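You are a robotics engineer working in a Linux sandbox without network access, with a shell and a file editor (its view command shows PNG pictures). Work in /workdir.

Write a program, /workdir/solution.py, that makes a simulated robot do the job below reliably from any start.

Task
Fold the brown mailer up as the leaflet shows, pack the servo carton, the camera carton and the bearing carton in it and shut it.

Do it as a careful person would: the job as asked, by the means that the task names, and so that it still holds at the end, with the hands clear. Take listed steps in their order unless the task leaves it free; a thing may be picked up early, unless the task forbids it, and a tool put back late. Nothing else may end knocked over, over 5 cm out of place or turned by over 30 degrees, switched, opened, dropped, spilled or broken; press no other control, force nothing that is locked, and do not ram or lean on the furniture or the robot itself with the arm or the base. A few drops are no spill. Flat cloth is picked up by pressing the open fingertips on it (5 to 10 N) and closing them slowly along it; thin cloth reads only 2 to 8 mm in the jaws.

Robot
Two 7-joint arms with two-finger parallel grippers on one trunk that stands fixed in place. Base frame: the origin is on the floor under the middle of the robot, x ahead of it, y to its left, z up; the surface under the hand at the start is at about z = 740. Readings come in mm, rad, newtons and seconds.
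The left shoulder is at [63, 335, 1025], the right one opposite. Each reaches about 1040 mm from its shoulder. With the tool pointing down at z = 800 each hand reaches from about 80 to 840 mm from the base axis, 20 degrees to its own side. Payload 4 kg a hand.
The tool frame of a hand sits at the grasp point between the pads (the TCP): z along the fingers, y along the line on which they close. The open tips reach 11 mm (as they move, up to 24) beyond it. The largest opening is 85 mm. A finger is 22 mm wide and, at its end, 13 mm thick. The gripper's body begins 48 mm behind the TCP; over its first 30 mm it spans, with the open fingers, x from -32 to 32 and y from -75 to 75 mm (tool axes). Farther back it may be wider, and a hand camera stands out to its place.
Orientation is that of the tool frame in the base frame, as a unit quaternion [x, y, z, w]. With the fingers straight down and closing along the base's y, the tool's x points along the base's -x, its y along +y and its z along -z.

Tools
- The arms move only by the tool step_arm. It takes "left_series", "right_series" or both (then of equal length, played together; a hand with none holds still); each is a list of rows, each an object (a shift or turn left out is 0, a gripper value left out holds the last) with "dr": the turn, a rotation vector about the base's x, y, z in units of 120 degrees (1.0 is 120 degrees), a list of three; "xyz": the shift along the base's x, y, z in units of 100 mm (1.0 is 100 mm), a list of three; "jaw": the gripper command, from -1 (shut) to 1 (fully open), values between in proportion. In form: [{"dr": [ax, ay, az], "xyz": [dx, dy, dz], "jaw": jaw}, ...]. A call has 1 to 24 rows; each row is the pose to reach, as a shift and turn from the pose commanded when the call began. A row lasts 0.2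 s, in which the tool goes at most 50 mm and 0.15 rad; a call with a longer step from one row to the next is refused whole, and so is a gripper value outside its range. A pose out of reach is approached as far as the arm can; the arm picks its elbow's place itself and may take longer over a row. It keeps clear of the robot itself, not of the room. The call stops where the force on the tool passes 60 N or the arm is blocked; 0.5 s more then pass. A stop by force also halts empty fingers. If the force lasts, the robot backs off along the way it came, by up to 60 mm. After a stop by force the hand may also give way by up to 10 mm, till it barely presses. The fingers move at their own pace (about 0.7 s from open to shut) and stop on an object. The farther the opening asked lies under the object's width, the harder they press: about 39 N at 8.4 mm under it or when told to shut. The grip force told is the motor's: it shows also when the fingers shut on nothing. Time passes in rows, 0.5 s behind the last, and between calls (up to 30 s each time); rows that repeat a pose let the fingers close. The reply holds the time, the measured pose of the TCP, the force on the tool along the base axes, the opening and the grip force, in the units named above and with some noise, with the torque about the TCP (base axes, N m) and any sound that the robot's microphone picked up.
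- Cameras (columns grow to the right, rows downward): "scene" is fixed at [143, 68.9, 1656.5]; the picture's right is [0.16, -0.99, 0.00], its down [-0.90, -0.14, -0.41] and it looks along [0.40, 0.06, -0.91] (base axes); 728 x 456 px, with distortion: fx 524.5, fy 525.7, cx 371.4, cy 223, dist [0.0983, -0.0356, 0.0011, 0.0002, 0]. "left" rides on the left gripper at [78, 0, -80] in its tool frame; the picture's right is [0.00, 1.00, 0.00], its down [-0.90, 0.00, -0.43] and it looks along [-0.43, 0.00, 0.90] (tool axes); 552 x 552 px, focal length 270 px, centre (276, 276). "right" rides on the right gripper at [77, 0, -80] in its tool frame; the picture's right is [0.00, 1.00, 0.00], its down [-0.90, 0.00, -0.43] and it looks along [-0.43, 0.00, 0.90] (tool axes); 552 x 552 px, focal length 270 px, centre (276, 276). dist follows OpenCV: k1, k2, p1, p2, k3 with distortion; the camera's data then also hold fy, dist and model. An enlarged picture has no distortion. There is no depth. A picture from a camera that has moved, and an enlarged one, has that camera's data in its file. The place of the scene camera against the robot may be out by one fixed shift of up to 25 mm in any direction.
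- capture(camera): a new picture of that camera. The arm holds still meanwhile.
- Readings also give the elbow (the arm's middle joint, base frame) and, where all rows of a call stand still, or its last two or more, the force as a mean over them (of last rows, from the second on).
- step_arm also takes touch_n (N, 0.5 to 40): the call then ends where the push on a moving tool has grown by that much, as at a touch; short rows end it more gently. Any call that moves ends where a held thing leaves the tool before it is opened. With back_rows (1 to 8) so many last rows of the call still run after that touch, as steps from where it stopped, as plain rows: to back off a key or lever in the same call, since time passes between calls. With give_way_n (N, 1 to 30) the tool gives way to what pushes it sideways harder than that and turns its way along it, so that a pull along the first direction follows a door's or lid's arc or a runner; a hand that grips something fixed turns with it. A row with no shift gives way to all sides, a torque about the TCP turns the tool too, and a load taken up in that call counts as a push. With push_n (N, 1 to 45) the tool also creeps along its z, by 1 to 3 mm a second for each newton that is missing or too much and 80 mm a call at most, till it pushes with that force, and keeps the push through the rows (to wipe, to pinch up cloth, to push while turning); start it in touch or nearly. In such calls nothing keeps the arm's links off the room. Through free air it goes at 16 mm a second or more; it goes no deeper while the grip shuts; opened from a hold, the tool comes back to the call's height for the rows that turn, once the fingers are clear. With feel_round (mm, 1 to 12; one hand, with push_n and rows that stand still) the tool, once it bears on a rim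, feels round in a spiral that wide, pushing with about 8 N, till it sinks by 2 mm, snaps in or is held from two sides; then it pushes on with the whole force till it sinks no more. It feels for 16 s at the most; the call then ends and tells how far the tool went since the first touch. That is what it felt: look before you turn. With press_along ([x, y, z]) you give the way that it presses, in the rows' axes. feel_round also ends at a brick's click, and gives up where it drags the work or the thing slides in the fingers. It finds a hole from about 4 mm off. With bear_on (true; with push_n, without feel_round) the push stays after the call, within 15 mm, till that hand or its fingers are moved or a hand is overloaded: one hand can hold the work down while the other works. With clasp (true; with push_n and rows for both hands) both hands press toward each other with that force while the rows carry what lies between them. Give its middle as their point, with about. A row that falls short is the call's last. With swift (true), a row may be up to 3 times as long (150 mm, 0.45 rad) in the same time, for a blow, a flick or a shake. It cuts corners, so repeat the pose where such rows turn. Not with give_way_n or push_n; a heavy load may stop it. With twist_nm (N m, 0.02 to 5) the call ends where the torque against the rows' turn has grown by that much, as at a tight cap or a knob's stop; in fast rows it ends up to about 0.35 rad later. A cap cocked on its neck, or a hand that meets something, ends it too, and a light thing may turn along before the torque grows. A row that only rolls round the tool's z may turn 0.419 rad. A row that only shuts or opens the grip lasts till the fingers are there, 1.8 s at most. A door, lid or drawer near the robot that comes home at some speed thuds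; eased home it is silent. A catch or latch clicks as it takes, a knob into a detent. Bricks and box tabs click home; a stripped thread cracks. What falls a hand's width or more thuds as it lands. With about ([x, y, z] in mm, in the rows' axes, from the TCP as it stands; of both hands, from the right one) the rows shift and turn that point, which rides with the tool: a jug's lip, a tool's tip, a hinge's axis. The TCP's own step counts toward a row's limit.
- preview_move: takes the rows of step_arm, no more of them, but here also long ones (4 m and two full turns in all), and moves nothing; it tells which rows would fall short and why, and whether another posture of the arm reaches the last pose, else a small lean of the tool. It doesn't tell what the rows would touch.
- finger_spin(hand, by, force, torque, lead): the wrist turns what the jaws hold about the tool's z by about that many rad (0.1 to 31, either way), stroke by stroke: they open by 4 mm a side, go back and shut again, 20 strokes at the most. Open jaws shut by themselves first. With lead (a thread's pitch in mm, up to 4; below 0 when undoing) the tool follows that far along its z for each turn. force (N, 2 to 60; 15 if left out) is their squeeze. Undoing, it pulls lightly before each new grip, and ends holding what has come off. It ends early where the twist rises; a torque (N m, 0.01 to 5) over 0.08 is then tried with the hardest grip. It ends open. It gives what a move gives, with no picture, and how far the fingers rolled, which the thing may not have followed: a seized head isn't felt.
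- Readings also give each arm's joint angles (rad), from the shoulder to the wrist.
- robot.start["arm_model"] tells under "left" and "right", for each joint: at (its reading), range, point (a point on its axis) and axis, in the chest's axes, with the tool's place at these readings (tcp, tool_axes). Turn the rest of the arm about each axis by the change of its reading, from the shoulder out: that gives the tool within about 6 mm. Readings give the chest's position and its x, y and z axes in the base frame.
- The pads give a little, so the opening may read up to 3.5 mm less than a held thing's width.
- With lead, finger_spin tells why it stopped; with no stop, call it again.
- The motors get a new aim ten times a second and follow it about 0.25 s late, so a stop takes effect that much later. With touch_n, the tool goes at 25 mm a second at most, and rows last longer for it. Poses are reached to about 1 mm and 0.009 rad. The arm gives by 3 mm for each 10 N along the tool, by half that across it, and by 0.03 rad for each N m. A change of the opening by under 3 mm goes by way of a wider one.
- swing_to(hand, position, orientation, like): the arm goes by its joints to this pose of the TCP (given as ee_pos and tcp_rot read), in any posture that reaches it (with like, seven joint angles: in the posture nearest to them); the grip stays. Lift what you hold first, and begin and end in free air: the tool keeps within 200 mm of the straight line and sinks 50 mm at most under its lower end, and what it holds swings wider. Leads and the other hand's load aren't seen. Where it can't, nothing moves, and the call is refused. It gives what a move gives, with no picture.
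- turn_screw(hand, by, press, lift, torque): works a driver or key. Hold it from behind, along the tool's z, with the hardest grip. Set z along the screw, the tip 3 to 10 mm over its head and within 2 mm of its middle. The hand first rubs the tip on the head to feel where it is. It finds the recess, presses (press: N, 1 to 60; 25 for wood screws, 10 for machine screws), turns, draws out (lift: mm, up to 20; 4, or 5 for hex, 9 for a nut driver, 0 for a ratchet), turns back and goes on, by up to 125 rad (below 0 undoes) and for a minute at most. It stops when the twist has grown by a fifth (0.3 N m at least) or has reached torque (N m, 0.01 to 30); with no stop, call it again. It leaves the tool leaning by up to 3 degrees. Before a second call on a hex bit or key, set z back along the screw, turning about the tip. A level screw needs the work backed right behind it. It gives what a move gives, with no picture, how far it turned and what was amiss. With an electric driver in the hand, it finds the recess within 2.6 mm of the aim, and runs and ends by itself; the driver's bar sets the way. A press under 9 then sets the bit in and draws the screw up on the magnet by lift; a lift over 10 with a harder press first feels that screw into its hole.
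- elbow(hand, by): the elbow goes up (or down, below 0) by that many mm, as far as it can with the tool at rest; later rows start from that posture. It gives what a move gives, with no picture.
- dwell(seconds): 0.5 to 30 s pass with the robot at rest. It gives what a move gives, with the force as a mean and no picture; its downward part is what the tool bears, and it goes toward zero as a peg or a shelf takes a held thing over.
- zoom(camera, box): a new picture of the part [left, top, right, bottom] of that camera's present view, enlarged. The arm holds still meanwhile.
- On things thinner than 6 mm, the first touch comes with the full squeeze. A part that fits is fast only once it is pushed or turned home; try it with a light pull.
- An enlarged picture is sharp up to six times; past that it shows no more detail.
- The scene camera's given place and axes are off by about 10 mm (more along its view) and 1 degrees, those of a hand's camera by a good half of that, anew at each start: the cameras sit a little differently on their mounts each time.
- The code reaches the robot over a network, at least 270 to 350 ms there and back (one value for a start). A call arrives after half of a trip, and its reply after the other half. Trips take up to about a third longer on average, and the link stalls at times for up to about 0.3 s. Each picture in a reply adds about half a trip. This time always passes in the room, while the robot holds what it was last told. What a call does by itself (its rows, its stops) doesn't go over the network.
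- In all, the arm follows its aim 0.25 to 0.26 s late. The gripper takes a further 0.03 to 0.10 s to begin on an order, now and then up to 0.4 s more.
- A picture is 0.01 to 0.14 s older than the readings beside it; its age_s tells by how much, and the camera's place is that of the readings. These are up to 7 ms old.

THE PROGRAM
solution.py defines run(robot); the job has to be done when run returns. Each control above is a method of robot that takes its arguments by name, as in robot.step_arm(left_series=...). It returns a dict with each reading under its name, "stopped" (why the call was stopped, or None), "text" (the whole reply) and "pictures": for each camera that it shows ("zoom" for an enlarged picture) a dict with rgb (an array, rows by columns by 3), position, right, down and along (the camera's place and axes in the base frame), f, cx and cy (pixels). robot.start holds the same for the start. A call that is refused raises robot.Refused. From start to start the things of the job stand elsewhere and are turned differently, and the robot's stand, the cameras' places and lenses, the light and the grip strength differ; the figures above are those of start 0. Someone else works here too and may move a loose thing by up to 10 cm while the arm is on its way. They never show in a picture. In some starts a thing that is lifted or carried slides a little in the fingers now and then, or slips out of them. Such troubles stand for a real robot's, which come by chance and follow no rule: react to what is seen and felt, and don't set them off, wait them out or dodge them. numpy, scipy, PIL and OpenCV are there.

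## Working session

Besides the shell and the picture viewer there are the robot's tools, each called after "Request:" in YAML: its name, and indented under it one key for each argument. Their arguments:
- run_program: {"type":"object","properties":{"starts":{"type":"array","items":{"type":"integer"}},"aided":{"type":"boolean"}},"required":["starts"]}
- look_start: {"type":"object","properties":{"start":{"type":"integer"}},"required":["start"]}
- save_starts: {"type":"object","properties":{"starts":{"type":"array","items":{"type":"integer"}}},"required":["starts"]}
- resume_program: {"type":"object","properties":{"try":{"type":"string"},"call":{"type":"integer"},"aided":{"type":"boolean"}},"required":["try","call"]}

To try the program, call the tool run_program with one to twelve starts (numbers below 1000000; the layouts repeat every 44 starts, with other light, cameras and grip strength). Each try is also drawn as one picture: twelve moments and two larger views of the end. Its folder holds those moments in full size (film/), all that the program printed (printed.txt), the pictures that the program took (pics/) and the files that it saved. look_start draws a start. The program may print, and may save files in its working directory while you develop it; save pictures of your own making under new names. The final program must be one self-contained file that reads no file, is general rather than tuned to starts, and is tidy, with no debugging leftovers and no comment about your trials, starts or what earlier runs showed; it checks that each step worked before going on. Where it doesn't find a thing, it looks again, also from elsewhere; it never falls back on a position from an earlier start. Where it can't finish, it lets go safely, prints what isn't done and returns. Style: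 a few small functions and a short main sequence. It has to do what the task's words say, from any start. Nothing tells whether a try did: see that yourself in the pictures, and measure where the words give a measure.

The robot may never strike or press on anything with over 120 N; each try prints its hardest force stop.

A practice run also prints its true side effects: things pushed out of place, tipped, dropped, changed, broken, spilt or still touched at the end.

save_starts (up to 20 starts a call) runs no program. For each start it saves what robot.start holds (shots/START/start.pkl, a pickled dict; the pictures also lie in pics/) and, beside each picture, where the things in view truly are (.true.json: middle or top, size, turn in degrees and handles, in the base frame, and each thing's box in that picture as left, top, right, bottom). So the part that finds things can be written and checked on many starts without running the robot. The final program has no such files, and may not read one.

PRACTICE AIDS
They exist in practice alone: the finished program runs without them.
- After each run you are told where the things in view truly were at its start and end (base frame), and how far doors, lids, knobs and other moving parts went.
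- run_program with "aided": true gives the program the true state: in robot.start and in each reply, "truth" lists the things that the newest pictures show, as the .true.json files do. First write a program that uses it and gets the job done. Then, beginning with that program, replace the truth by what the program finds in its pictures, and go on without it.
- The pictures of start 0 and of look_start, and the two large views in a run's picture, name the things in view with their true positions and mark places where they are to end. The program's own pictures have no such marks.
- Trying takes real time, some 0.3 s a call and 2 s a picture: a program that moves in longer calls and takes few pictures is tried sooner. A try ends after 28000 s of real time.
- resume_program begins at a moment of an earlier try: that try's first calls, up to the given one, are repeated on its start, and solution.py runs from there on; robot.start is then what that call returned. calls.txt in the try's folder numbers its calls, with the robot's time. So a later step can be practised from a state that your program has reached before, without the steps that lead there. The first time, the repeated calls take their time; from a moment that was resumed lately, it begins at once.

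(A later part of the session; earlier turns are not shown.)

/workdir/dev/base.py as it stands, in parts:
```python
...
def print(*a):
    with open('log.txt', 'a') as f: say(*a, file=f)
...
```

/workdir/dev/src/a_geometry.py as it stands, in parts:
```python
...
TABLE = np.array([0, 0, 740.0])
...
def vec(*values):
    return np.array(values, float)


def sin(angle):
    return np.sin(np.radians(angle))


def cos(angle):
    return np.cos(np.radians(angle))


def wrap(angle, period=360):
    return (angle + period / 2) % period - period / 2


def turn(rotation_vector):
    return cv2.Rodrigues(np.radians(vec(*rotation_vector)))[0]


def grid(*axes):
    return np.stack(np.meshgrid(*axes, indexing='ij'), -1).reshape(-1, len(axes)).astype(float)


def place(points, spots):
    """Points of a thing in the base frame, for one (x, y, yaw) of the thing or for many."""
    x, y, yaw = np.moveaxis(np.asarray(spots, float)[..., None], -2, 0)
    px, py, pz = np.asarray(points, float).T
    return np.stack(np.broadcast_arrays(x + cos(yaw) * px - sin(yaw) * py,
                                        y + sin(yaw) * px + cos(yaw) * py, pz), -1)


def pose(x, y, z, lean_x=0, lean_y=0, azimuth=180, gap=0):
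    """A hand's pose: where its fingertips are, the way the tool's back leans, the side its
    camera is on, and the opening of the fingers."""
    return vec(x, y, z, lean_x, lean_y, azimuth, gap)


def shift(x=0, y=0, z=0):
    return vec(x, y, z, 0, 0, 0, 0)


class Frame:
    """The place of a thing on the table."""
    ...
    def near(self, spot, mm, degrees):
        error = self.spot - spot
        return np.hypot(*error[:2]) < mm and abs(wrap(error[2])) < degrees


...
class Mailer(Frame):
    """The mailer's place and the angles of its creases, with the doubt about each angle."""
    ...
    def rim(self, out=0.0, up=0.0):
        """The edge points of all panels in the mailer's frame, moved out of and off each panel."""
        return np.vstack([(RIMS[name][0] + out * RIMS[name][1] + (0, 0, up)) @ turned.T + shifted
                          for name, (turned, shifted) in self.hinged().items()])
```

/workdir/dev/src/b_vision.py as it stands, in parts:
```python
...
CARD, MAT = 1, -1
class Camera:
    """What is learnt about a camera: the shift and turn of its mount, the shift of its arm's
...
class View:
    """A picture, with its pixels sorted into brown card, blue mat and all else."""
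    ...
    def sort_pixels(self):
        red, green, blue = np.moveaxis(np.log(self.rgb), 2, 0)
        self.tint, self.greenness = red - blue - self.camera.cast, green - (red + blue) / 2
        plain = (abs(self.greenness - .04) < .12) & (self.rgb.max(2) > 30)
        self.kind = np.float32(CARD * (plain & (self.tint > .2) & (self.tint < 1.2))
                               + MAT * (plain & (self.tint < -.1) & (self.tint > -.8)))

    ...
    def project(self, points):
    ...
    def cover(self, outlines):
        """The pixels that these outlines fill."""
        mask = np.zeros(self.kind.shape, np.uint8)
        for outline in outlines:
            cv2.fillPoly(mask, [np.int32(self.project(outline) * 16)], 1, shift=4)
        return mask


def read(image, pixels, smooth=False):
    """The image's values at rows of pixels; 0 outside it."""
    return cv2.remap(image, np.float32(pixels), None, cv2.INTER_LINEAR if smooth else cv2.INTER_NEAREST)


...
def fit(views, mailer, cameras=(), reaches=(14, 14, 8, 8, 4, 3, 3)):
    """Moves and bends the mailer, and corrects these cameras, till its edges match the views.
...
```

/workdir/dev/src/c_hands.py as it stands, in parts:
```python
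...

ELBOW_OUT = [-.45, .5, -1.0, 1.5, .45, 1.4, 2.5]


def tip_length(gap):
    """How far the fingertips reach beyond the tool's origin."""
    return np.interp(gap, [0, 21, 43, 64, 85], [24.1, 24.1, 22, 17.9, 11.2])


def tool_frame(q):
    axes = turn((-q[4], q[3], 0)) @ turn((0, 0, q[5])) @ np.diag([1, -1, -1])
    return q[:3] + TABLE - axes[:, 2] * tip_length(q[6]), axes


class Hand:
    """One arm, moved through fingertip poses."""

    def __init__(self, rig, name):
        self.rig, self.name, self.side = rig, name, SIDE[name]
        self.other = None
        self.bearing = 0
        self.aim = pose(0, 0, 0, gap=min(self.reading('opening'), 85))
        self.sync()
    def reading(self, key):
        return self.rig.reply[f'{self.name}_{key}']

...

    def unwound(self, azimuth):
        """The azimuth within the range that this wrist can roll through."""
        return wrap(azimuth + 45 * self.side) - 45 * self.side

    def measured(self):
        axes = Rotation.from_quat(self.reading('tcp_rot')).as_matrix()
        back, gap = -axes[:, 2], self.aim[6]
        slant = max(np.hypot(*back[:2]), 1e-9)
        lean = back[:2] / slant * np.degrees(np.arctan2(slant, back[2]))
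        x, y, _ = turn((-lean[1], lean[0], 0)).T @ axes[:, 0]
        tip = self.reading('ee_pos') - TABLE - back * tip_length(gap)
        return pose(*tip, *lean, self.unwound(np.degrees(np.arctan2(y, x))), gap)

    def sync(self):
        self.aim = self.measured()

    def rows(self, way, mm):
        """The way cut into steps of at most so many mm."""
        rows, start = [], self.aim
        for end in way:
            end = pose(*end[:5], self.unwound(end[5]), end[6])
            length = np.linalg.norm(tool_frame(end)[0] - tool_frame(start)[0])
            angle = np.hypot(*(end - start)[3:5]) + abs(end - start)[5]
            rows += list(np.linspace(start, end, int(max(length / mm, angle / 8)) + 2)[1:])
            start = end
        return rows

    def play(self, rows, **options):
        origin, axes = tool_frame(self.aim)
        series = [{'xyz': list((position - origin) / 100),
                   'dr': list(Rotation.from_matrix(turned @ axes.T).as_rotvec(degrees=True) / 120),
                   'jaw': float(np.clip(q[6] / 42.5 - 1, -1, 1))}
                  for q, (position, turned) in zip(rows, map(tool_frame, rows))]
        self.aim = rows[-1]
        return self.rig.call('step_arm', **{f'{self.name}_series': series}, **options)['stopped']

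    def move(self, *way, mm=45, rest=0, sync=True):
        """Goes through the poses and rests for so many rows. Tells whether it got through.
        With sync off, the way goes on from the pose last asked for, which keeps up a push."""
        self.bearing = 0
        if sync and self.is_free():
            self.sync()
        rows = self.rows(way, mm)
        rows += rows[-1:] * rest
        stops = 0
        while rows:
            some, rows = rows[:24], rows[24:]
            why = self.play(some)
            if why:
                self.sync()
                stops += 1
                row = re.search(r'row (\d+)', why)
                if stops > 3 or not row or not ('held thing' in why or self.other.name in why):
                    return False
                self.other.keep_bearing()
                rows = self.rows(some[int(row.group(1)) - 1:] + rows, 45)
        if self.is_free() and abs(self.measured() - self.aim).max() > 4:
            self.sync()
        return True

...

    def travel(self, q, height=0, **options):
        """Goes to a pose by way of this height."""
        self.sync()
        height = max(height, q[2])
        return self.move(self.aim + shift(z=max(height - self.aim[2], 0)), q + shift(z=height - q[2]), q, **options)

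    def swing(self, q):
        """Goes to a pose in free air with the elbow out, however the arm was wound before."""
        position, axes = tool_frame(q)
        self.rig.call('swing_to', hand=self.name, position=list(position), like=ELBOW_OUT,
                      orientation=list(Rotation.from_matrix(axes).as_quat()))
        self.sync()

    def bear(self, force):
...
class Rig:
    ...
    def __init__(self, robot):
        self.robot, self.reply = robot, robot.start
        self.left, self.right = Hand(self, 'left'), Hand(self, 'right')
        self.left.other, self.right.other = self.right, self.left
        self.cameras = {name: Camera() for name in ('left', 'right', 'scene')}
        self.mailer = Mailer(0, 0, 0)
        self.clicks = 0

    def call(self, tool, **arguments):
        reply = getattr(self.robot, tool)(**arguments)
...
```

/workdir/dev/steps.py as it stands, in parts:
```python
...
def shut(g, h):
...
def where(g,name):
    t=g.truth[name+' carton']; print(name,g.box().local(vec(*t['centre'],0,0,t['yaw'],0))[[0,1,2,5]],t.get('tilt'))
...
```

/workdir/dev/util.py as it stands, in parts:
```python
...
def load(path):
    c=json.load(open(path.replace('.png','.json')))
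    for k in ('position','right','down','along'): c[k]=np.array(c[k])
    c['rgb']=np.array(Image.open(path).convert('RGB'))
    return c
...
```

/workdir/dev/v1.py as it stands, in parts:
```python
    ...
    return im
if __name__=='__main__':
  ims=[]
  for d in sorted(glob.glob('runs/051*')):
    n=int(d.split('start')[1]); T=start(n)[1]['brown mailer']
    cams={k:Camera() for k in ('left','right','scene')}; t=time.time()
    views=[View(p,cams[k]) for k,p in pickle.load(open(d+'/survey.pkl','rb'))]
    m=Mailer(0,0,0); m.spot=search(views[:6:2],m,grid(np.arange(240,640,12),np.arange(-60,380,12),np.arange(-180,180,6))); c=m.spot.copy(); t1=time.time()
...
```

View /workdir/dev/s.png

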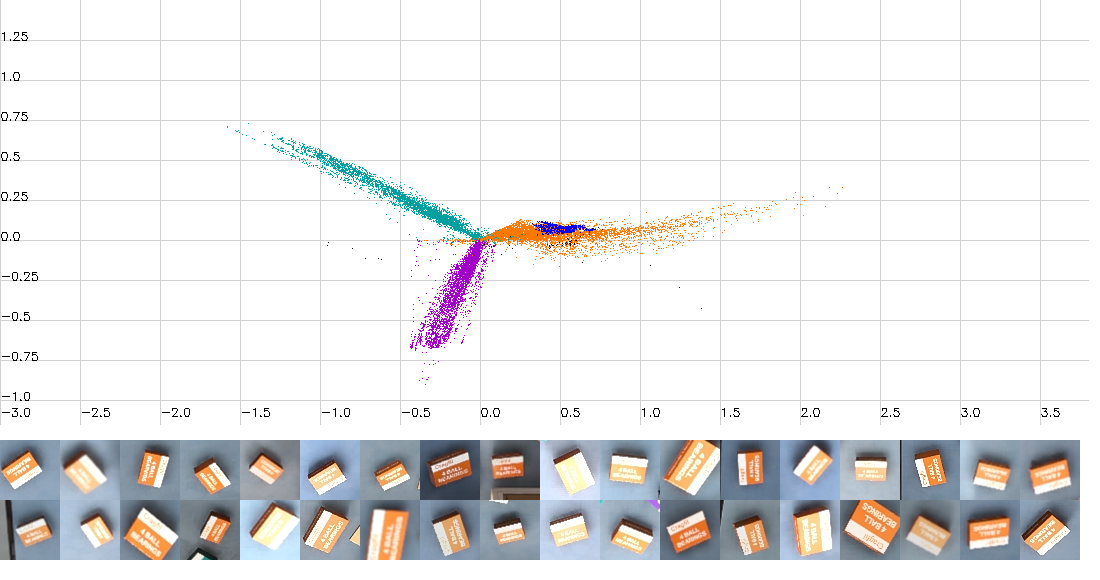

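```bash
cd /workdir/dev/src; python3 - <<'E'
s=open('b_vision.py').read()
s=s.replace('''        self.kind = np.float32(CARD * (plain & (self.tint > .2) & (self.tint < 1.2))
                               + MAT * (plain & (self.tint < -.1) & (self.tint > -.8)))''','''        warm = self.tint > np.where(self.rgb[..., 0] > 250, .1, .2)
        self.kind = np.float32(CARD * (plain & warm & (self.tint < 1.2))
                               + MAT * (plain & (self.tint < -.1) & (self.tint > -.8)))''')
s+='''def likeliest_angle(views, mailer, crease, angles):
    """The angle of this crease at which the mailer covers the most card and the least mat."""
    def overlap(angle):
        outlines = Mailer(*mailer.spot, mailer.angles | {crease: angle}).outlines()
        return sum((view.kind * view.cover(outlines)).sum() for view in views)
    return max(angles, key=overlap)


def learn_casts(views, mailer):
    """Sets each camera's colour cast from the tints of the blank and of the mat around it."""
    inner, outer = (place(mailer.rim(out), mailer.spot) for out in (-10, 14))
    for camera in {view.camera for view in views}:
        tints = np.hstack([read(view.tint, view.project(np.stack([inner, outer])))
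                           for view in views if view.camera is camera])
        card, mat = tints[:, (tints[0] > .1) & (tints[1] < .1) & (tints[1] != 0)]
        if len(mat) > 30:
            camera.cast += (np.median(card) + 2 * np.median(mat)) / 3
    for view in views:
        view.sort_pixels()


# ---------------------------------------------------------------- the table and the cartons

CELL = 5
MAP_X, MAP_Y = np.arange(100, 950, CELL), np.arange(-450, 700, CELL)
MAP = grid(MAP_X, MAP_Y, [0]).reshape(len(MAP_X), len(MAP_Y), 3)
CARTONS = {'camera': (46, 46, 16), 'bearing': (50, 36, 16), 'servo': (56, 42, 21)}


def cells(points):
    return (points[..., 1::-1] - (MAP_Y[0], MAP_X[0])) / CELL


def patches(outlines):
    """The map's cells under these outlines."""
    mask = np.zeros(MAP.shape[:2], np.uint8)
    for outline in outlines:
        cv2.fillPoly(mask, [np.int32(cells(outline).round())], 1)
    return mask


def depth_in(mask):
    """How far each cell lies inside the mask; below 0 outside it."""
    inside, outside = (cv2.distanceTransform(np.uint8(part), cv2.DIST_L2, 5) for part in (mask > 0, mask == 0))
    return (inside - outside) * CELL


def distance_to(spot):
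    return np.linalg.norm(MAP[..., :2] - spot[:2], axis=2)


def mat_seen(views, mailer):
    """The cells where the mat is bare or lies under the mailer, and the mat's front edge."""
    square = np.ones((5, 5), np.uint8)
    bare = np.max([cv2.morphologyEx(np.uint8(read(view.kind, view.project(MAP)) == MAT), cv2.MORPH_OPEN, square)
                   for view in views], 0)
    _, parts = cv2.connectedComponents(cv2.morphologyEx(bare | patches(mailer.outlines()), cv2.MORPH_CLOSE, square))
    mat = parts == parts.flat[distance_to(mailer.spot).argmin()]
    front = MAP_X[((mat & bare).sum(1) > 30).argmax()]
    return mat & (MAP[..., 0] >= front), front


def carton_pixels(view, mailer, name):
    """1 where the view shows this carton's colour, 0.5 for white and grey, -1 for other things."""
    tint, greenness = view.tint, view.greenness
    on_mailer = (cv2.dilate(view.cover(mailer.outlines()), np.ones((5, 5))) > 0) & (tint > .2) & (tint < 1)
    colours = {'camera': (greenness > .14) & (tint < -.15),
               'bearing': (abs(greenness - .15) < .3) & (tint > .25) & ~on_mailer,
               'servo': (greenness < -.14) & (tint < .1)}
    other = (view.kind == MAT) | on_mailer | np.any(list(colours.values()), 0)
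    return np.float32(np.where(colours[name], 1, np.where(other, -1, .5)) * (view.rgb.max(2) > 35))


def carton_corners(name):
    length, width, height = CARTONS[name]
    return grid((-length / 2, length / 2), (-width / 2, width / 2), (0, height))


def find_carton(views, mailer, name, within):
    """The place of a carton whose middle lies in these cells of the map, or None."""
    images = [carton_pixels(view, mailer, name) for view in views]
    tops = np.array([read(image, view.project(MAP + (0, 0, CARTONS[name][2])))
                     for view, image in zip(views, images)])
    colour = np.float32((tops == 1).sum(0) / np.maximum((tops != 0).sum(0), 1))
    small, middle, large = (cv2.boxFilter(colour, -1, (n, n), normalize=False) for n in (7, 17, 27))
    island = (small / 49 - 3 * (large - middle) / 440) * within
    if island.max() < .2:
        return None

    def overlap(spot):
        total = 0
        for view, image in zip(views, images):
            corners = view.project(place(carton_corners(name), spot)) * 2
            (left, top), (right, bottom) = np.int32(corners.min(0) - 2), np.int32(corners.max(0) + 3)
            if max(right - left, bottom - top) < 600:
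                mask = np.zeros((bottom - top, right - left), np.uint8)
                cv2.fillConvexPoly(mask, cv2.convexHull(np.int32((corners - (left, top)) * 16)), 1, shift=4)
                part = cv2.warpAffine(image, np.float32([[2, 0, -left], [0, 2, -top]]), mask.shape[::-1])
                total += (part * mask).sum()
        return total

    spot = MAP.reshape(-1, 3)[island.argmax()]
    spot = max(spot + grid((-8, 0, 8), (-8, 0, 8), range(0, 180, 15)), key=overlap)
    for size in (4, 3, 2, 1.5, 1, .5):
        spot = max(spot + size * grid((0, -1, 1), (0, -1, 1), (0, -1.5, 1.5)), key=overlap)
    return Frame(*spot)


'''
open('b_vision.py','w').write(s)

s=open('c_hands.py').read()
a=s.index('def tool_frame(q):'); b=s.index('class Hand:')
s=s[:a]+'''def tool_axes(q):
    return turn((-q[4], q[3], 0)) @ turn((0, 0, q[5])) @ np.diag([1, -1, -1])


def wrist(q):
    return q[:3] - 334 * tool_axes(q)[:, 2]


def shoulder(side):
    return vec(60, 335 * side, 1025) - TABLE


def roll(side, q):
    """Roughly the angle of the wrist's last joint at this pose, but for whole turns."""
    x, y, _ = wrist(q) - shoulder(side)
    return side * (np.degrees(np.arctan2(y, x)) - q[5]) - 22


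'''+s[b:]
a=s.index('    def unwound(self'); b=s.index('    def measured(self)')
s=s[:a]+'''    def tool_frame(self, q):
        axes = tool_axes(q)
        return q[:3] + self.origin() - axes[:, 2] * tip_length(q[6]), axes

    def origin(self):
        return TABLE + self.rig.cameras[self.name].error[6:]

'''+s[b:]
s=s.replace("self.reading('ee_pos') - TABLE - back","self.reading('ee_pos') - self.origin() - back")
s=s.replace("self.unwound(np.degrees(np.arctan2(y, x)))","np.degrees(np.arctan2(y, x))")
s=s.replace("pose(*end[:5], self.unwound(end[5]), end[6])","pose(*end[:5], start[5] + wrap(end[5] - start[5]), end[6])")
s=s.replace("norm(tool_frame(end)[0] - tool_frame(start)[0])","norm(self.tool_frame(end)[0] - self.tool_frame(start)[0])")
s=s.replace("origin, axes = tool_frame(self.aim)","origin, axes = self.tool_frame(self.aim)").replace("map(tool_frame, rows)","map(self.tool_frame, rows)").replace("position, axes = tool_frame(q)","position, axes = self.tool_frame(q)")
s=s.replace("abs(self.measured() - self.aim).max() > 4","abs(wrap(self.measured() - self.aim)).max() > 4")
a=s.index('    def travel(self'); b=s.index('    def swing(self')
s=s[:a]+'''    def travel(self, q, height=0, **options):
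        """Goes to a pose by way of this height, rolling whichever way round the wrist allows."""
        self.sync()
        height = max(height, q[2])
        start, end = self.aim + shift(z=max(height - self.aim[2], 0)), q + shift(z=height - q[2])
        end[5] = start[5] + wrap(end[5] - start[5])
        joint = np.degrees(self.reading('joint angles')[6])
        ahead = joint + wrap(roll(self.side, start) - joint) + roll(self.side, end) - roll(self.side, start)
        if abs(ahead) > MAX_ROLL:
            end[5] += 360 * self.side * np.sign(ahead)
        return self.move(*np.linspace(start, end, 4), q, **options)

'''+s[b:]
s=s.replace("ELBOW_OUT = [-.45, .5, -1.0, 1.5, .45, 1.4, 2.5]\n","ELBOW_OUT = [-.45, .5, -1.0, 1.5, .45, 1.4, 2.5]\nMAX_ROLL = 198\n")
s=s.replace('''        self.left, self.right = Hand(self, 'left'), Hand(self, 'right')
        self.left.other, self.right.other = self.right, self.left
        self.cameras = {name: Camera() for name in ('left', 'right', 'scene')}
        self.mailer = Mailer(0, 0, 0)
''','''        self.cameras = {name: Camera() for name in ('left', 'right', 'scene')}
        self.left, self.right = self.hands = Hand(self, 'left'), Hand(self, 'right')
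        self.left.other, self.right.other = self.right, self.left
        self.mailer, self.cartons, self.table = Mailer(0, 0, 0), {}, None
''')
s=s.replace('''        for end in way:
            end = pose(''','''        for end in way:
            if rows and abs(wrap(end - start)).max() < .01 and len(way) > 4 and 0:
                continue
            end = pose(''') if 0 else s
open('c_hands.py','w').write(s)
E
cat > d_plan.py <<'E'
# ---------------------------------------------------------------- choosing where to work

def strain(side, poses, spots):
    """By how many mm these poses in the mailer's frame lie beyond an arm's easy reach."""
    wrists = place([wrist(pose(*q)) for q in poses], spots)
    reach = np.linalg.norm(wrists - shoulder(side), axis=-1)
    return np.max([265 - reach, reach - 700, 175 - wrists[..., 0], 0 * reach], 0).max(-1)


class Table:
    """Where things can stand on the mat, and where the blank has room, which is also off its front edge."""

    def __init__(self, mat, front, cartons):
        for carton in cartons:
            mat = mat | (distance_to(carton.spot) < 42)
        self.mat = cv2.morphologyEx(np.uint8(mat), cv2.MORPH_CLOSE, np.ones((7, 7), np.uint8))
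        self.support = depth_in(self.mat)
        self.room = depth_in(self.mat | (abs(MAP[..., 0] - (front + 180) / 2) < (front - 140) / 2))

    @staticmethod
    def lack(depth, points, spots):
        """By how many mm these points in the mailer's frame lack 8 mm of this support or room."""
        found = read(depth, cells(place([(x, y, 0) for x, y in points], np.reshape(spots, (-1, 3)))), True)
        return np.maximum(8 - found, 0).max(1)


BLANK_CORNERS = [(x, s * y) for s in (1, -1) for x, y in (
    (-112, 100), (-94, 132), (-46, 213), (0, 214), (46, 213), (120, 130), (187, 129), (260, 66), (266, 0))]


def place_for_sides(table):
    """Where the sides are folded and the mailer is packed and shut."""
    spots = grid(range(430, 530, 5), range(60, 280, 5), (8, 12, 16))
    cost = (table.lack(table.support, [(-52, 87), (-52, -87), (-24, 238), (-24, -238)], spots)
            + table.lack(table.room, [(50, 214), (50, -214), (150, 130), (150, -130), (130, 0)], spots)
            + strain(1, [(33, 82, 15, -37)], spots)
            + strain(-1, [(19, -10, 80, -8), (-9, 16, 80, -8), (94, -15, 150, 0, -22), (-22, -15, 124, 0, -8)], spots)
            + table.lack(table.support, [(-60, -345), (60, -345)], spots) * .15
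            + abs(spots - (465, 145, 12)) @ (.08, .03, .3))
    return spots[cost.argmin()]


def place_for_back(table, near):
    """Where the back wall is raised, which needs room beyond the tuck."""
    spots = grid(range(320, 480, 5), range(40, 290, 10), range(0, 50, 5))
    cost = (table.lack(table.support, [(-45, 87), (-45, -87), (-30, -190), (300, -30), (300, 50)], spots)
            + table.lack(table.room, BLANK_CORNERS, spots)
            + strain(1, [(284, 10, 0), (-98, 15, 108, -26)], spots)
            + strain(-1, [(5, -10, 0), (0, -190, 0, 0, -25)], spots)
            + abs(spots - (430, near[1], 5)) @ (.03, .05, .1))
    return spots[cost.argmin()]


def way_between(table, start, end):
    """Places through which the blank gets from one place to another, brushing against the least."""
    def way(bow, turning):
        share = np.linspace(0, 1, 13)[:, None]
        middles = np.array([place([(60, 0, 0)], spot)[0, :2] for spot in (start, end)])
        middle = middles[0] + share * (middles[1] - middles[0]) + sin(180 * share) * bow
        yaw = start[2] + share * turning
        return np.hstack([middle - 60 * np.hstack([cos(yaw), sin(yaw)]), yaw])

    def cost(option):
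        spots = way(*option)
        return (table.lack(table.room, BLANK_CORNERS, spots).sum() + table.lack(table.support, [(30, 0)], spots).sum()
                + strain(-1, [(-53, 0, 50)], spots).max() + .05 * np.hypot(*option[0]) + .2 * abs(option[1]))

    short = wrap(end[2] - start[2])
    bows = grid(range(-100, 61, 20), range(-100, 101, 20))
    return way(*min(itertools.product(bows, (short, short - 360 * np.sign(short))), key=cost))


def roles_for_front(rig):
    """The hand that folds the front wall, and how far to the mailer's left the other holds it."""
    def cost(option):
        hand, y = option
        s, spot = np.sign(y), rig.mailer.spot
        apart = [hand.side * (work[1] - hold[1]) for work, hold in (
            place([(-100, -30 * s, 0), (30, 20 * s, 0)], spot), place([(-20, -45 * s, 0), (0, y, 0)], spot))]
        return (strain(hand.side, [(-130, -30 * s, 0), (15, -45 * s, 25)], spot)
                + strain(-hand.side, [(30, 20 * s, 0), (0, y, 0)], spot)
                + rig.table.lack(rig.table.support, [(-40, y * 1.05), (40, y * 1.05)], spot)[0]
                + .3 * np.maximum(60 - vec(*apart), 0).sum() - .05 * abs(y))
    return min(itertools.product(rig.hands, (180, -180, 135, -135)), key=cost)


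def parking(table, cartons, spots):
    """New places for the cartons that lie where the blank goes on these spots or the hands work."""
    blank = np.array([(x, y, 0) for x, y in BLANK_CORNERS[:9] + BLANK_CORNERS[:8:-1]])
    hands = (place(grid((-170, -110), (-50, 50), [0])[[0, 1, 3, 2]], spots[0]),
             place(grid((-100, 100), (-245, 245), [0])[[0, 1, 3, 2]], spots[-1]))
    clear = -depth_in(patches([*place(blank, spots), *hands]))
    reach = np.linalg.norm(MAP + (0, 0, 345) - shoulder(-1), axis=2)
    ease = np.min([clear - 40, table.support - 28, 700 - reach, reach - 280, MAP[..., 0] - 230], 0)
    places, moves = {name: carton.spot for name, carton in cartons.items()}, {}
    for name in sorted(places, key=lambda name: ease.flat[distance_to(places[name]).argmin()]):
        here = distance_to(places[name])
        apart = np.min([distance_to(spot) for other, spot in places.items() if other != name], 0) - 80
        if min(apart.flat[here.argmin()], clear.flat[here.argmin()] - 40, 700 - reach.flat[here.argmin()]) < 0:
            best = (np.minimum(np.minimum(ease, apart), 12) - .02 * here).argmax()
            places[name] = moves[name] = MAP.reshape(-1, 3)[best]
    return moves


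E
cd /workdir; cat > dev/v4.py <<'E'
from v1 import *
exec(''.join(open(f).read() for f in sorted(glob.glob('dev/src/[cd]_*.py'))))
def show_plan(table,cart,m,ways,moves,k=1):
    im=np.zeros(MAP.shape,np.uint8)+np.uint8(table.mat)[...,None]*np.uint8([60,90,130]); im=cv2.resize(im,None,fx=k,fy=k,interpolation=0)
    pl=lambda P,c:cv2.polylines(im,[np.int32(cells(P)*k)],True,c)
    blank=np.array([(x,y,0) for x,y in BLANK_CORNERS[:9]+BLANK_CORNERS[:8:-1]])
    for sp in ways[0][::3]: pl(place(blank,sp),(120,110,80))
    pl(place(blank,ways[0][0]),(255,200,100)); pl(place(blank,ways[0][-1]),(0,255,0)); pl(place(grid((-53,53),(-214,214),[0])[[0,1,3,2]],ways[1][-1]),(255,255,255))
    for nm,c in cart.items():
        pl(place(carton_corners(nm)[[0,2,6,4]],c.spot),(255,0,255))
        if nm in moves: pl(place(carton_corners(nm)[[0,2,6,4]],moves[nm]),(255,0,0))
    return im[::-1,::-1].copy()
if __name__=='__main__':
  ims=[]
  for d in sorted(glob.glob('runs/051*')):
    n=int(d.split('start')[1]); T=start(n)[1]; M=T['brown mailer']
    cams={k:Camera() for k in ('left','right','scene')}
    views=[View(p,cams[k]) for k,p in pickle.load(open(d+'/survey.pkl','rb'))]
    m=Mailer(*M['centre'][:2],wrap(M['yaw']+90)); fit(views,m,list(cams.values())); learn_casts(views,m); t=time.time()
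    mat,front=mat_seen(views,m); hull=patches([MAP[mat][cv2.convexHull(np.float32(MAP[mat][:,:2]),returnPoints=False)[:,0]]])
    cart={nm:find_carton(views[3:6],m,nm,hull) for nm in CARTONS}
    print(n,front,[round(float(c.cast),2) for c in cams.values()],*[None if c is None else np.r_[c.spot[:2]-T[nm+' carton']['centre'][:2],wrap(c.spot[2]-T[nm+' carton']['yaw'],90 if nm=='camera' else 180)].round(1) for nm,c in cart.items()],'%.1f s'%(time.time()-t),T.get('leaflet',{}).get('centre'),T.get('leaflet',{}).get('size'))
    cart={k:c for k,c in cart.items() if c}
    table=Table(mat,front,cart.values()); p2=place_for_sides(table); p1=place_for_back(table,p2); ways=[way_between(table,m.spot,p1),way_between(table,p1,p2)]
    moves=parking(table,cart,np.vstack(ways)); print('   ',p1,p2,'%.1f s'%(time.time()-t))
    ims.append(show_plan(table,cart,m,ways,moves,2))
  Image.fromarray(np.vstack([np.hstack(ims[:3]),np.hstack(ims[3:])])).save('dev/s.png')
E
python3 dev/v4.py
```

```text
0 295 [-0.06, -0.02, 0.03] [ -2.5 -17.5   1.5] [1.  0.  0.8] [ 1.   0.  -0.5] 1.1 s None None
    [435. 190.  15.] [490. 195.   8.] 1.4 s
11 295 [0.11, 0.04, 0.05] [ 1.5 -1.5  0.5] [506.  395.5 -73.8] [ 1.5 -1.  -0.8] 1.2 s None None
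    [420. 130.   5.] [465. 135.  12.] 1.4 s
23 240 [0.04, -0.06, -0.05] [-1.5  0.5 -0.2] [-429.   522.5  -65.8] [-0.5  0.5  0. ] 1.1 s None None
    [405. 140.  25.] [465. 145.  12.] 1.4 s
37 185 [0.05, -0.03, -0.01] [ 0.   0.5 -0.5] [-0.5  0.5 -0.2] [ 0.5 -0.5  0.2] 1.3 s None None
    [395. 190.  35.] [490. 195.   8.] 1.7 s
4 195 [0.02, 0.13, 0.06] [-2.  -1.5 -0.5] [-2.5 -2.  -2.2] [-1.  -1.  -1.2] 1.5 s [747.0, 261.0, 873.0] [420.0, 193.0, 265.0]
    [400. 140.  40.] [465. 140.  12.] 2.0 s
6 345 [0.02, 0.05, 0.07] [-2.5  0.5 -1.2] [262. 370. -34.] [-2.  -0.5 -0.2] 1.9 s None None
    [435. 190.  15.] [490. 195.   8.] 2.3 s
```

View /workdir/dev/s.png

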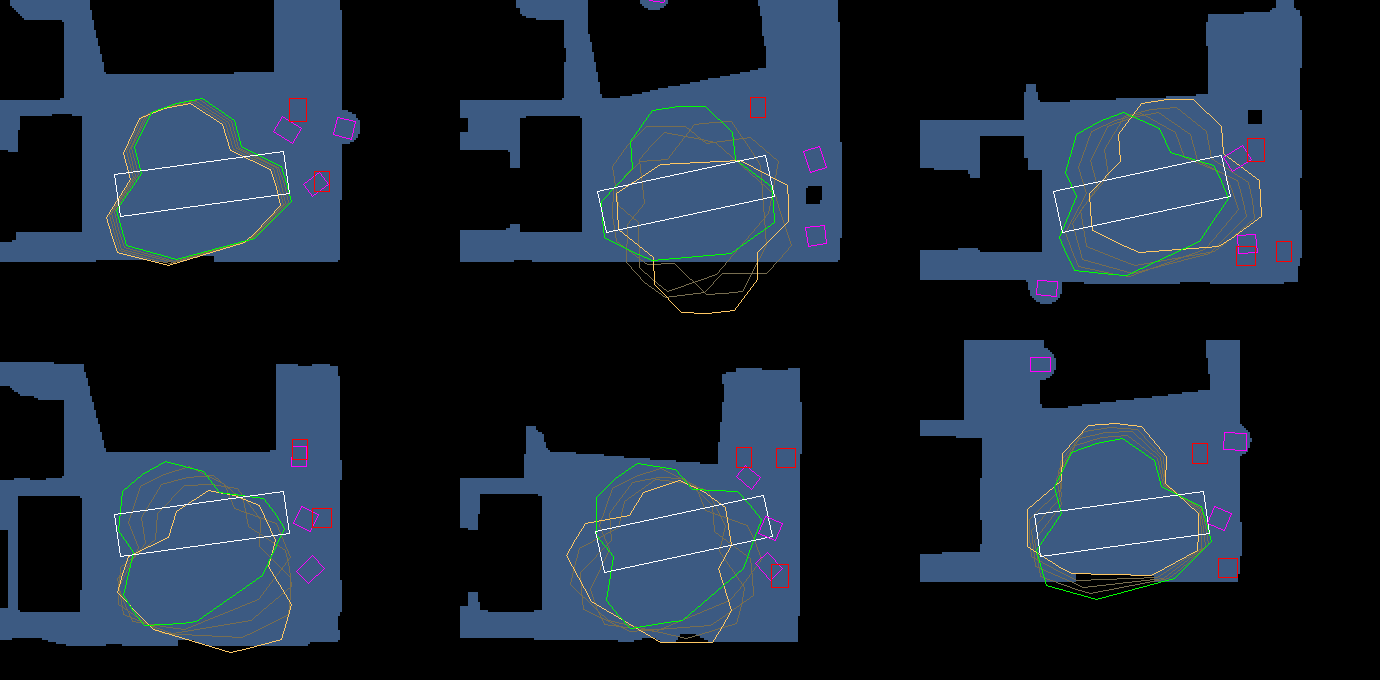

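```bash
cd /workdir; ls; ls dev dev/src; cat dev/src/a_geometry.py
```

```text
__pycache__
dev
pics
runs
shots
solution.py
start0
dev:
base.py
blank.png
col.py
e1.py
e2.py
e3.py
e4.py
e5.py
e6.py
e7.py
e8.py
e9.py
lay.py
leaf.png
lg
lib0.py
lib1.py
mk
outl.py
p
rect.png
rect.py
s.png
sheet.py
sheet0.png
sheet1.png
sheet2.png
sheet3.png
src
steps.py
steps_050.py
summ.py
t_survey.py
util.py
v1.py
v2.py
v3.py
v4.py

dev/src:
a_geometry.py
b_vision.py
c_hands.py
d_plan.py
"""Folds the mailer, packs the three cartons into it and shuts it.

Lengths are in mm and angles in degrees; heights count from the table top. The mailer's own
frame lies in the middle of its floor, with x toward the lid and y to the left.
"""
import itertools
import re

import cv2
import numpy as np
from scipy.spatial.transform import Rotation

TABLE = np.array([0, 0, 740.0])
SIDE = {'left': 1, 'right': -1}


class Failed(Exception):
    """A step did not work; the text says what is not done."""


# ---------------------------------------------------------------- geometry

def vec(*values):
    return np.array(values, float)


def sin(angle):
    return np.sin(np.radians(angle))


def cos(angle):
    return np.cos(np.radians(angle))


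def wrap(angle, period=360):
    return (angle + period / 2) % period - period / 2


def turn(rotation_vector):
    return cv2.Rodrigues(np.radians(vec(*rotation_vector)))[0]


def grid(*axes):
    return np.stack(np.meshgrid(*axes, indexing='ij'), -1).reshape(-1, len(axes)).astype(float)


def place(points, spots):
    """Points of a thing in the base frame, for one (x, y, yaw) of the thing or for many."""
    x, y, yaw = np.moveaxis(np.asarray(spots, float)[..., None], -2, 0)
    px, py, pz = np.asarray(points, float).T
    return np.stack(np.broadcast_arrays(x + cos(yaw) * px - sin(yaw) * py,
                                        y + sin(yaw) * px + cos(yaw) * py, pz), -1)


def pose(x, y, z, lean_x=0, lean_y=0, azimuth=180, gap=0):
    """A hand's pose: where its fingertips are, the way the tool's back leans, the side its
    camera is on, and the opening of the fingers."""
    return vec(x, y, z, lean_x, lean_y, azimuth, gap)


def shift(x=0, y=0, z=0):
    return vec(x, y, z, 0, 0, 0, 0)


class Frame:
    """The place of a thing on the table."""

    def __init__(self, x, y, yaw):
        self.spot = vec(x, y, yaw)

    def along(self, x, y):
        return place([(x, y, 0)], (0, 0, self.spot[2]))[0, :2]

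    def at(self, x, y, z, lean_x=0, lean_y=0, azimuth=180, gap=0):
        """A hand's pose that is given in this frame."""
        return pose(*place([(x, y, z)], self.spot)[0], *self.along(lean_x, lean_y),
                    azimuth + self.spot[2], gap)

    def near(self, spot, mm, degrees):
        error = self.spot - spot
        return np.hypot(*error[:2]) < mm and abs(wrap(error[2])) < degrees


# ---------------------------------------------------------------- the mailer

def list_panels():
    """name: (the panel it hangs on, the way it points, how far out its crease is, outline)"""
    def scaled(points, sx, sy):
        return [(sx * x, sy * y) for x, y in points]

    def across(points):
        return points + scaled(points[::-1], 1, -1)

    def lengthwise(points):
        return points + scaled(points[::-1], -1, 1)

    panels = {
        'floor': (None, (0, 0), 0, across([(-51.2, 87.2), (51.2, 87.2)])),
        'front': ('floor', (-1, 0), 51.2, across(
            [(-51.2, 84.6), (-111.8, 84.6), (-111.8, 11.3), (-106, 9.5), (-101.5, 3)])),
        'back': ('floor', (1, 0), 51.2, across([(51.2, 84.6), (111.7, 84.6)])),
        'lid': ('back', (1, 0), 111.7, across([(111.7, 77.7), (211.4, 77.7)])),
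        'tuck': ('lid', (1, 0), 211.4, across(
            [(211.4, 72.8), (244, 72.8), (252.5, 70.7), (259.7, 65.7), (264, 59.5), (266, 51)]))}
    ear = [(54.5, 84.6), (55.5, 129), (58.4, 131.4), (94, 131.4), (108.4, 106.8), (109.8, 84.6)]
    wing = [(115, 77.7), (115.5, 84), (119.7, 95.5), (124.9, 103.1), (132.3, 111), (143.1, 120),
            (155.5, 128.8), (187, 128.8), (206, 77.7)]
    for side, s in SIDE.items():
        for name, parent, crease, outline in (
                ('front ear', 'front', 84.6, scaled(ear, -1, 1)),
                ('back ear', 'back', 84.6, ear),
                ('wing', 'lid', 77.7, wing),
                ('outer', 'floor', 87.2, lengthwise([(52.6, 87.2), (52.6, 147.8)])),
                ('ridge', side + ' outer', 147.8, lengthwise([(48.7, 147.8), (48.7, 153.2)])),
                ('inner', side + ' ridge', 153.2,
                 lengthwise([(48.5, 153.2), (45.5, 212), (10, 212), (8, 214.5)]))):
            panels[f'{side} {name}'] = (parent, (0, s), crease, scaled(outline, 1, s))
    return panels


def rim_of(outline, spacing=7):
    """Points along an outline, each with the direction that points out of it."""
    corners = np.c_[outline, np.ones(len(outline))]
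    up = (0, 0, np.sign(cv2.contourArea(np.float32(outline), oriented=True)))
    points, outward = [], []
    for a, b in zip(corners, np.roll(corners, -1, 0)):
        length = np.linalg.norm(b - a)
        count = int(length / spacing)
        points += [a + (b - a) * (k + .5) / count for k in range(count)]
        outward += [np.cross(b - a, up) / length] * count
    return np.array(points), np.array(outward)


PANELS = list_panels()
RIMS = {name: rim_of(panel[3]) for name, panel in PANELS.items()}
CREASES = list(PANELS)[1:]


class Mailer(Frame):
    """The mailer's place and the angles of its creases, with the doubt about each angle."""

    def __init__(self, x, y, yaw, angles=None):
        super().__init__(x, y, yaw)
        self.angles = dict.fromkeys(CREASES, 0.0) | (angles or {})
        self.doubt = dict.fromkeys(CREASES, .3)

    def expect(self, angles, doubt):
        self.angles.update(angles)
        self.doubt.update(dict.fromkeys(angles, doubt))

    def hinged(self):
        """The turn and shift of each panel from where it lies in the flat blank."""
        moves = {'floor': (np.eye(3), np.zeros(3))}
        for name in CREASES:
            parent, (dx, dy), crease, _ = PANELS[name]
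            fold, hinge = turn(vec(dy, -dx, 0) * self.angles[name]), vec(dx * crease, dy * crease, 1)
            turned, shifted = moves[parent]
            moves[name] = turned @ fold, shifted + turned @ (hinge - fold @ hinge)
        return moves

    def outlines(self):
        return [place(np.c_[PANELS[name][3], np.ones(len(PANELS[name][3]))] @ turned.T + shifted, self.spot)
                for name, (turned, shifted) in self.hinged().items()]

    def rim(self, out=0.0, up=0.0):
        """The edge points of all panels in the mailer's frame, moved out of and off each panel."""
        return np.vstack([(RIMS[name][0] + out * RIMS[name][1] + (0, 0, up)) @ turned.T + shifted
                          for name, (turned, shifted) in self.hinged().items()])
```

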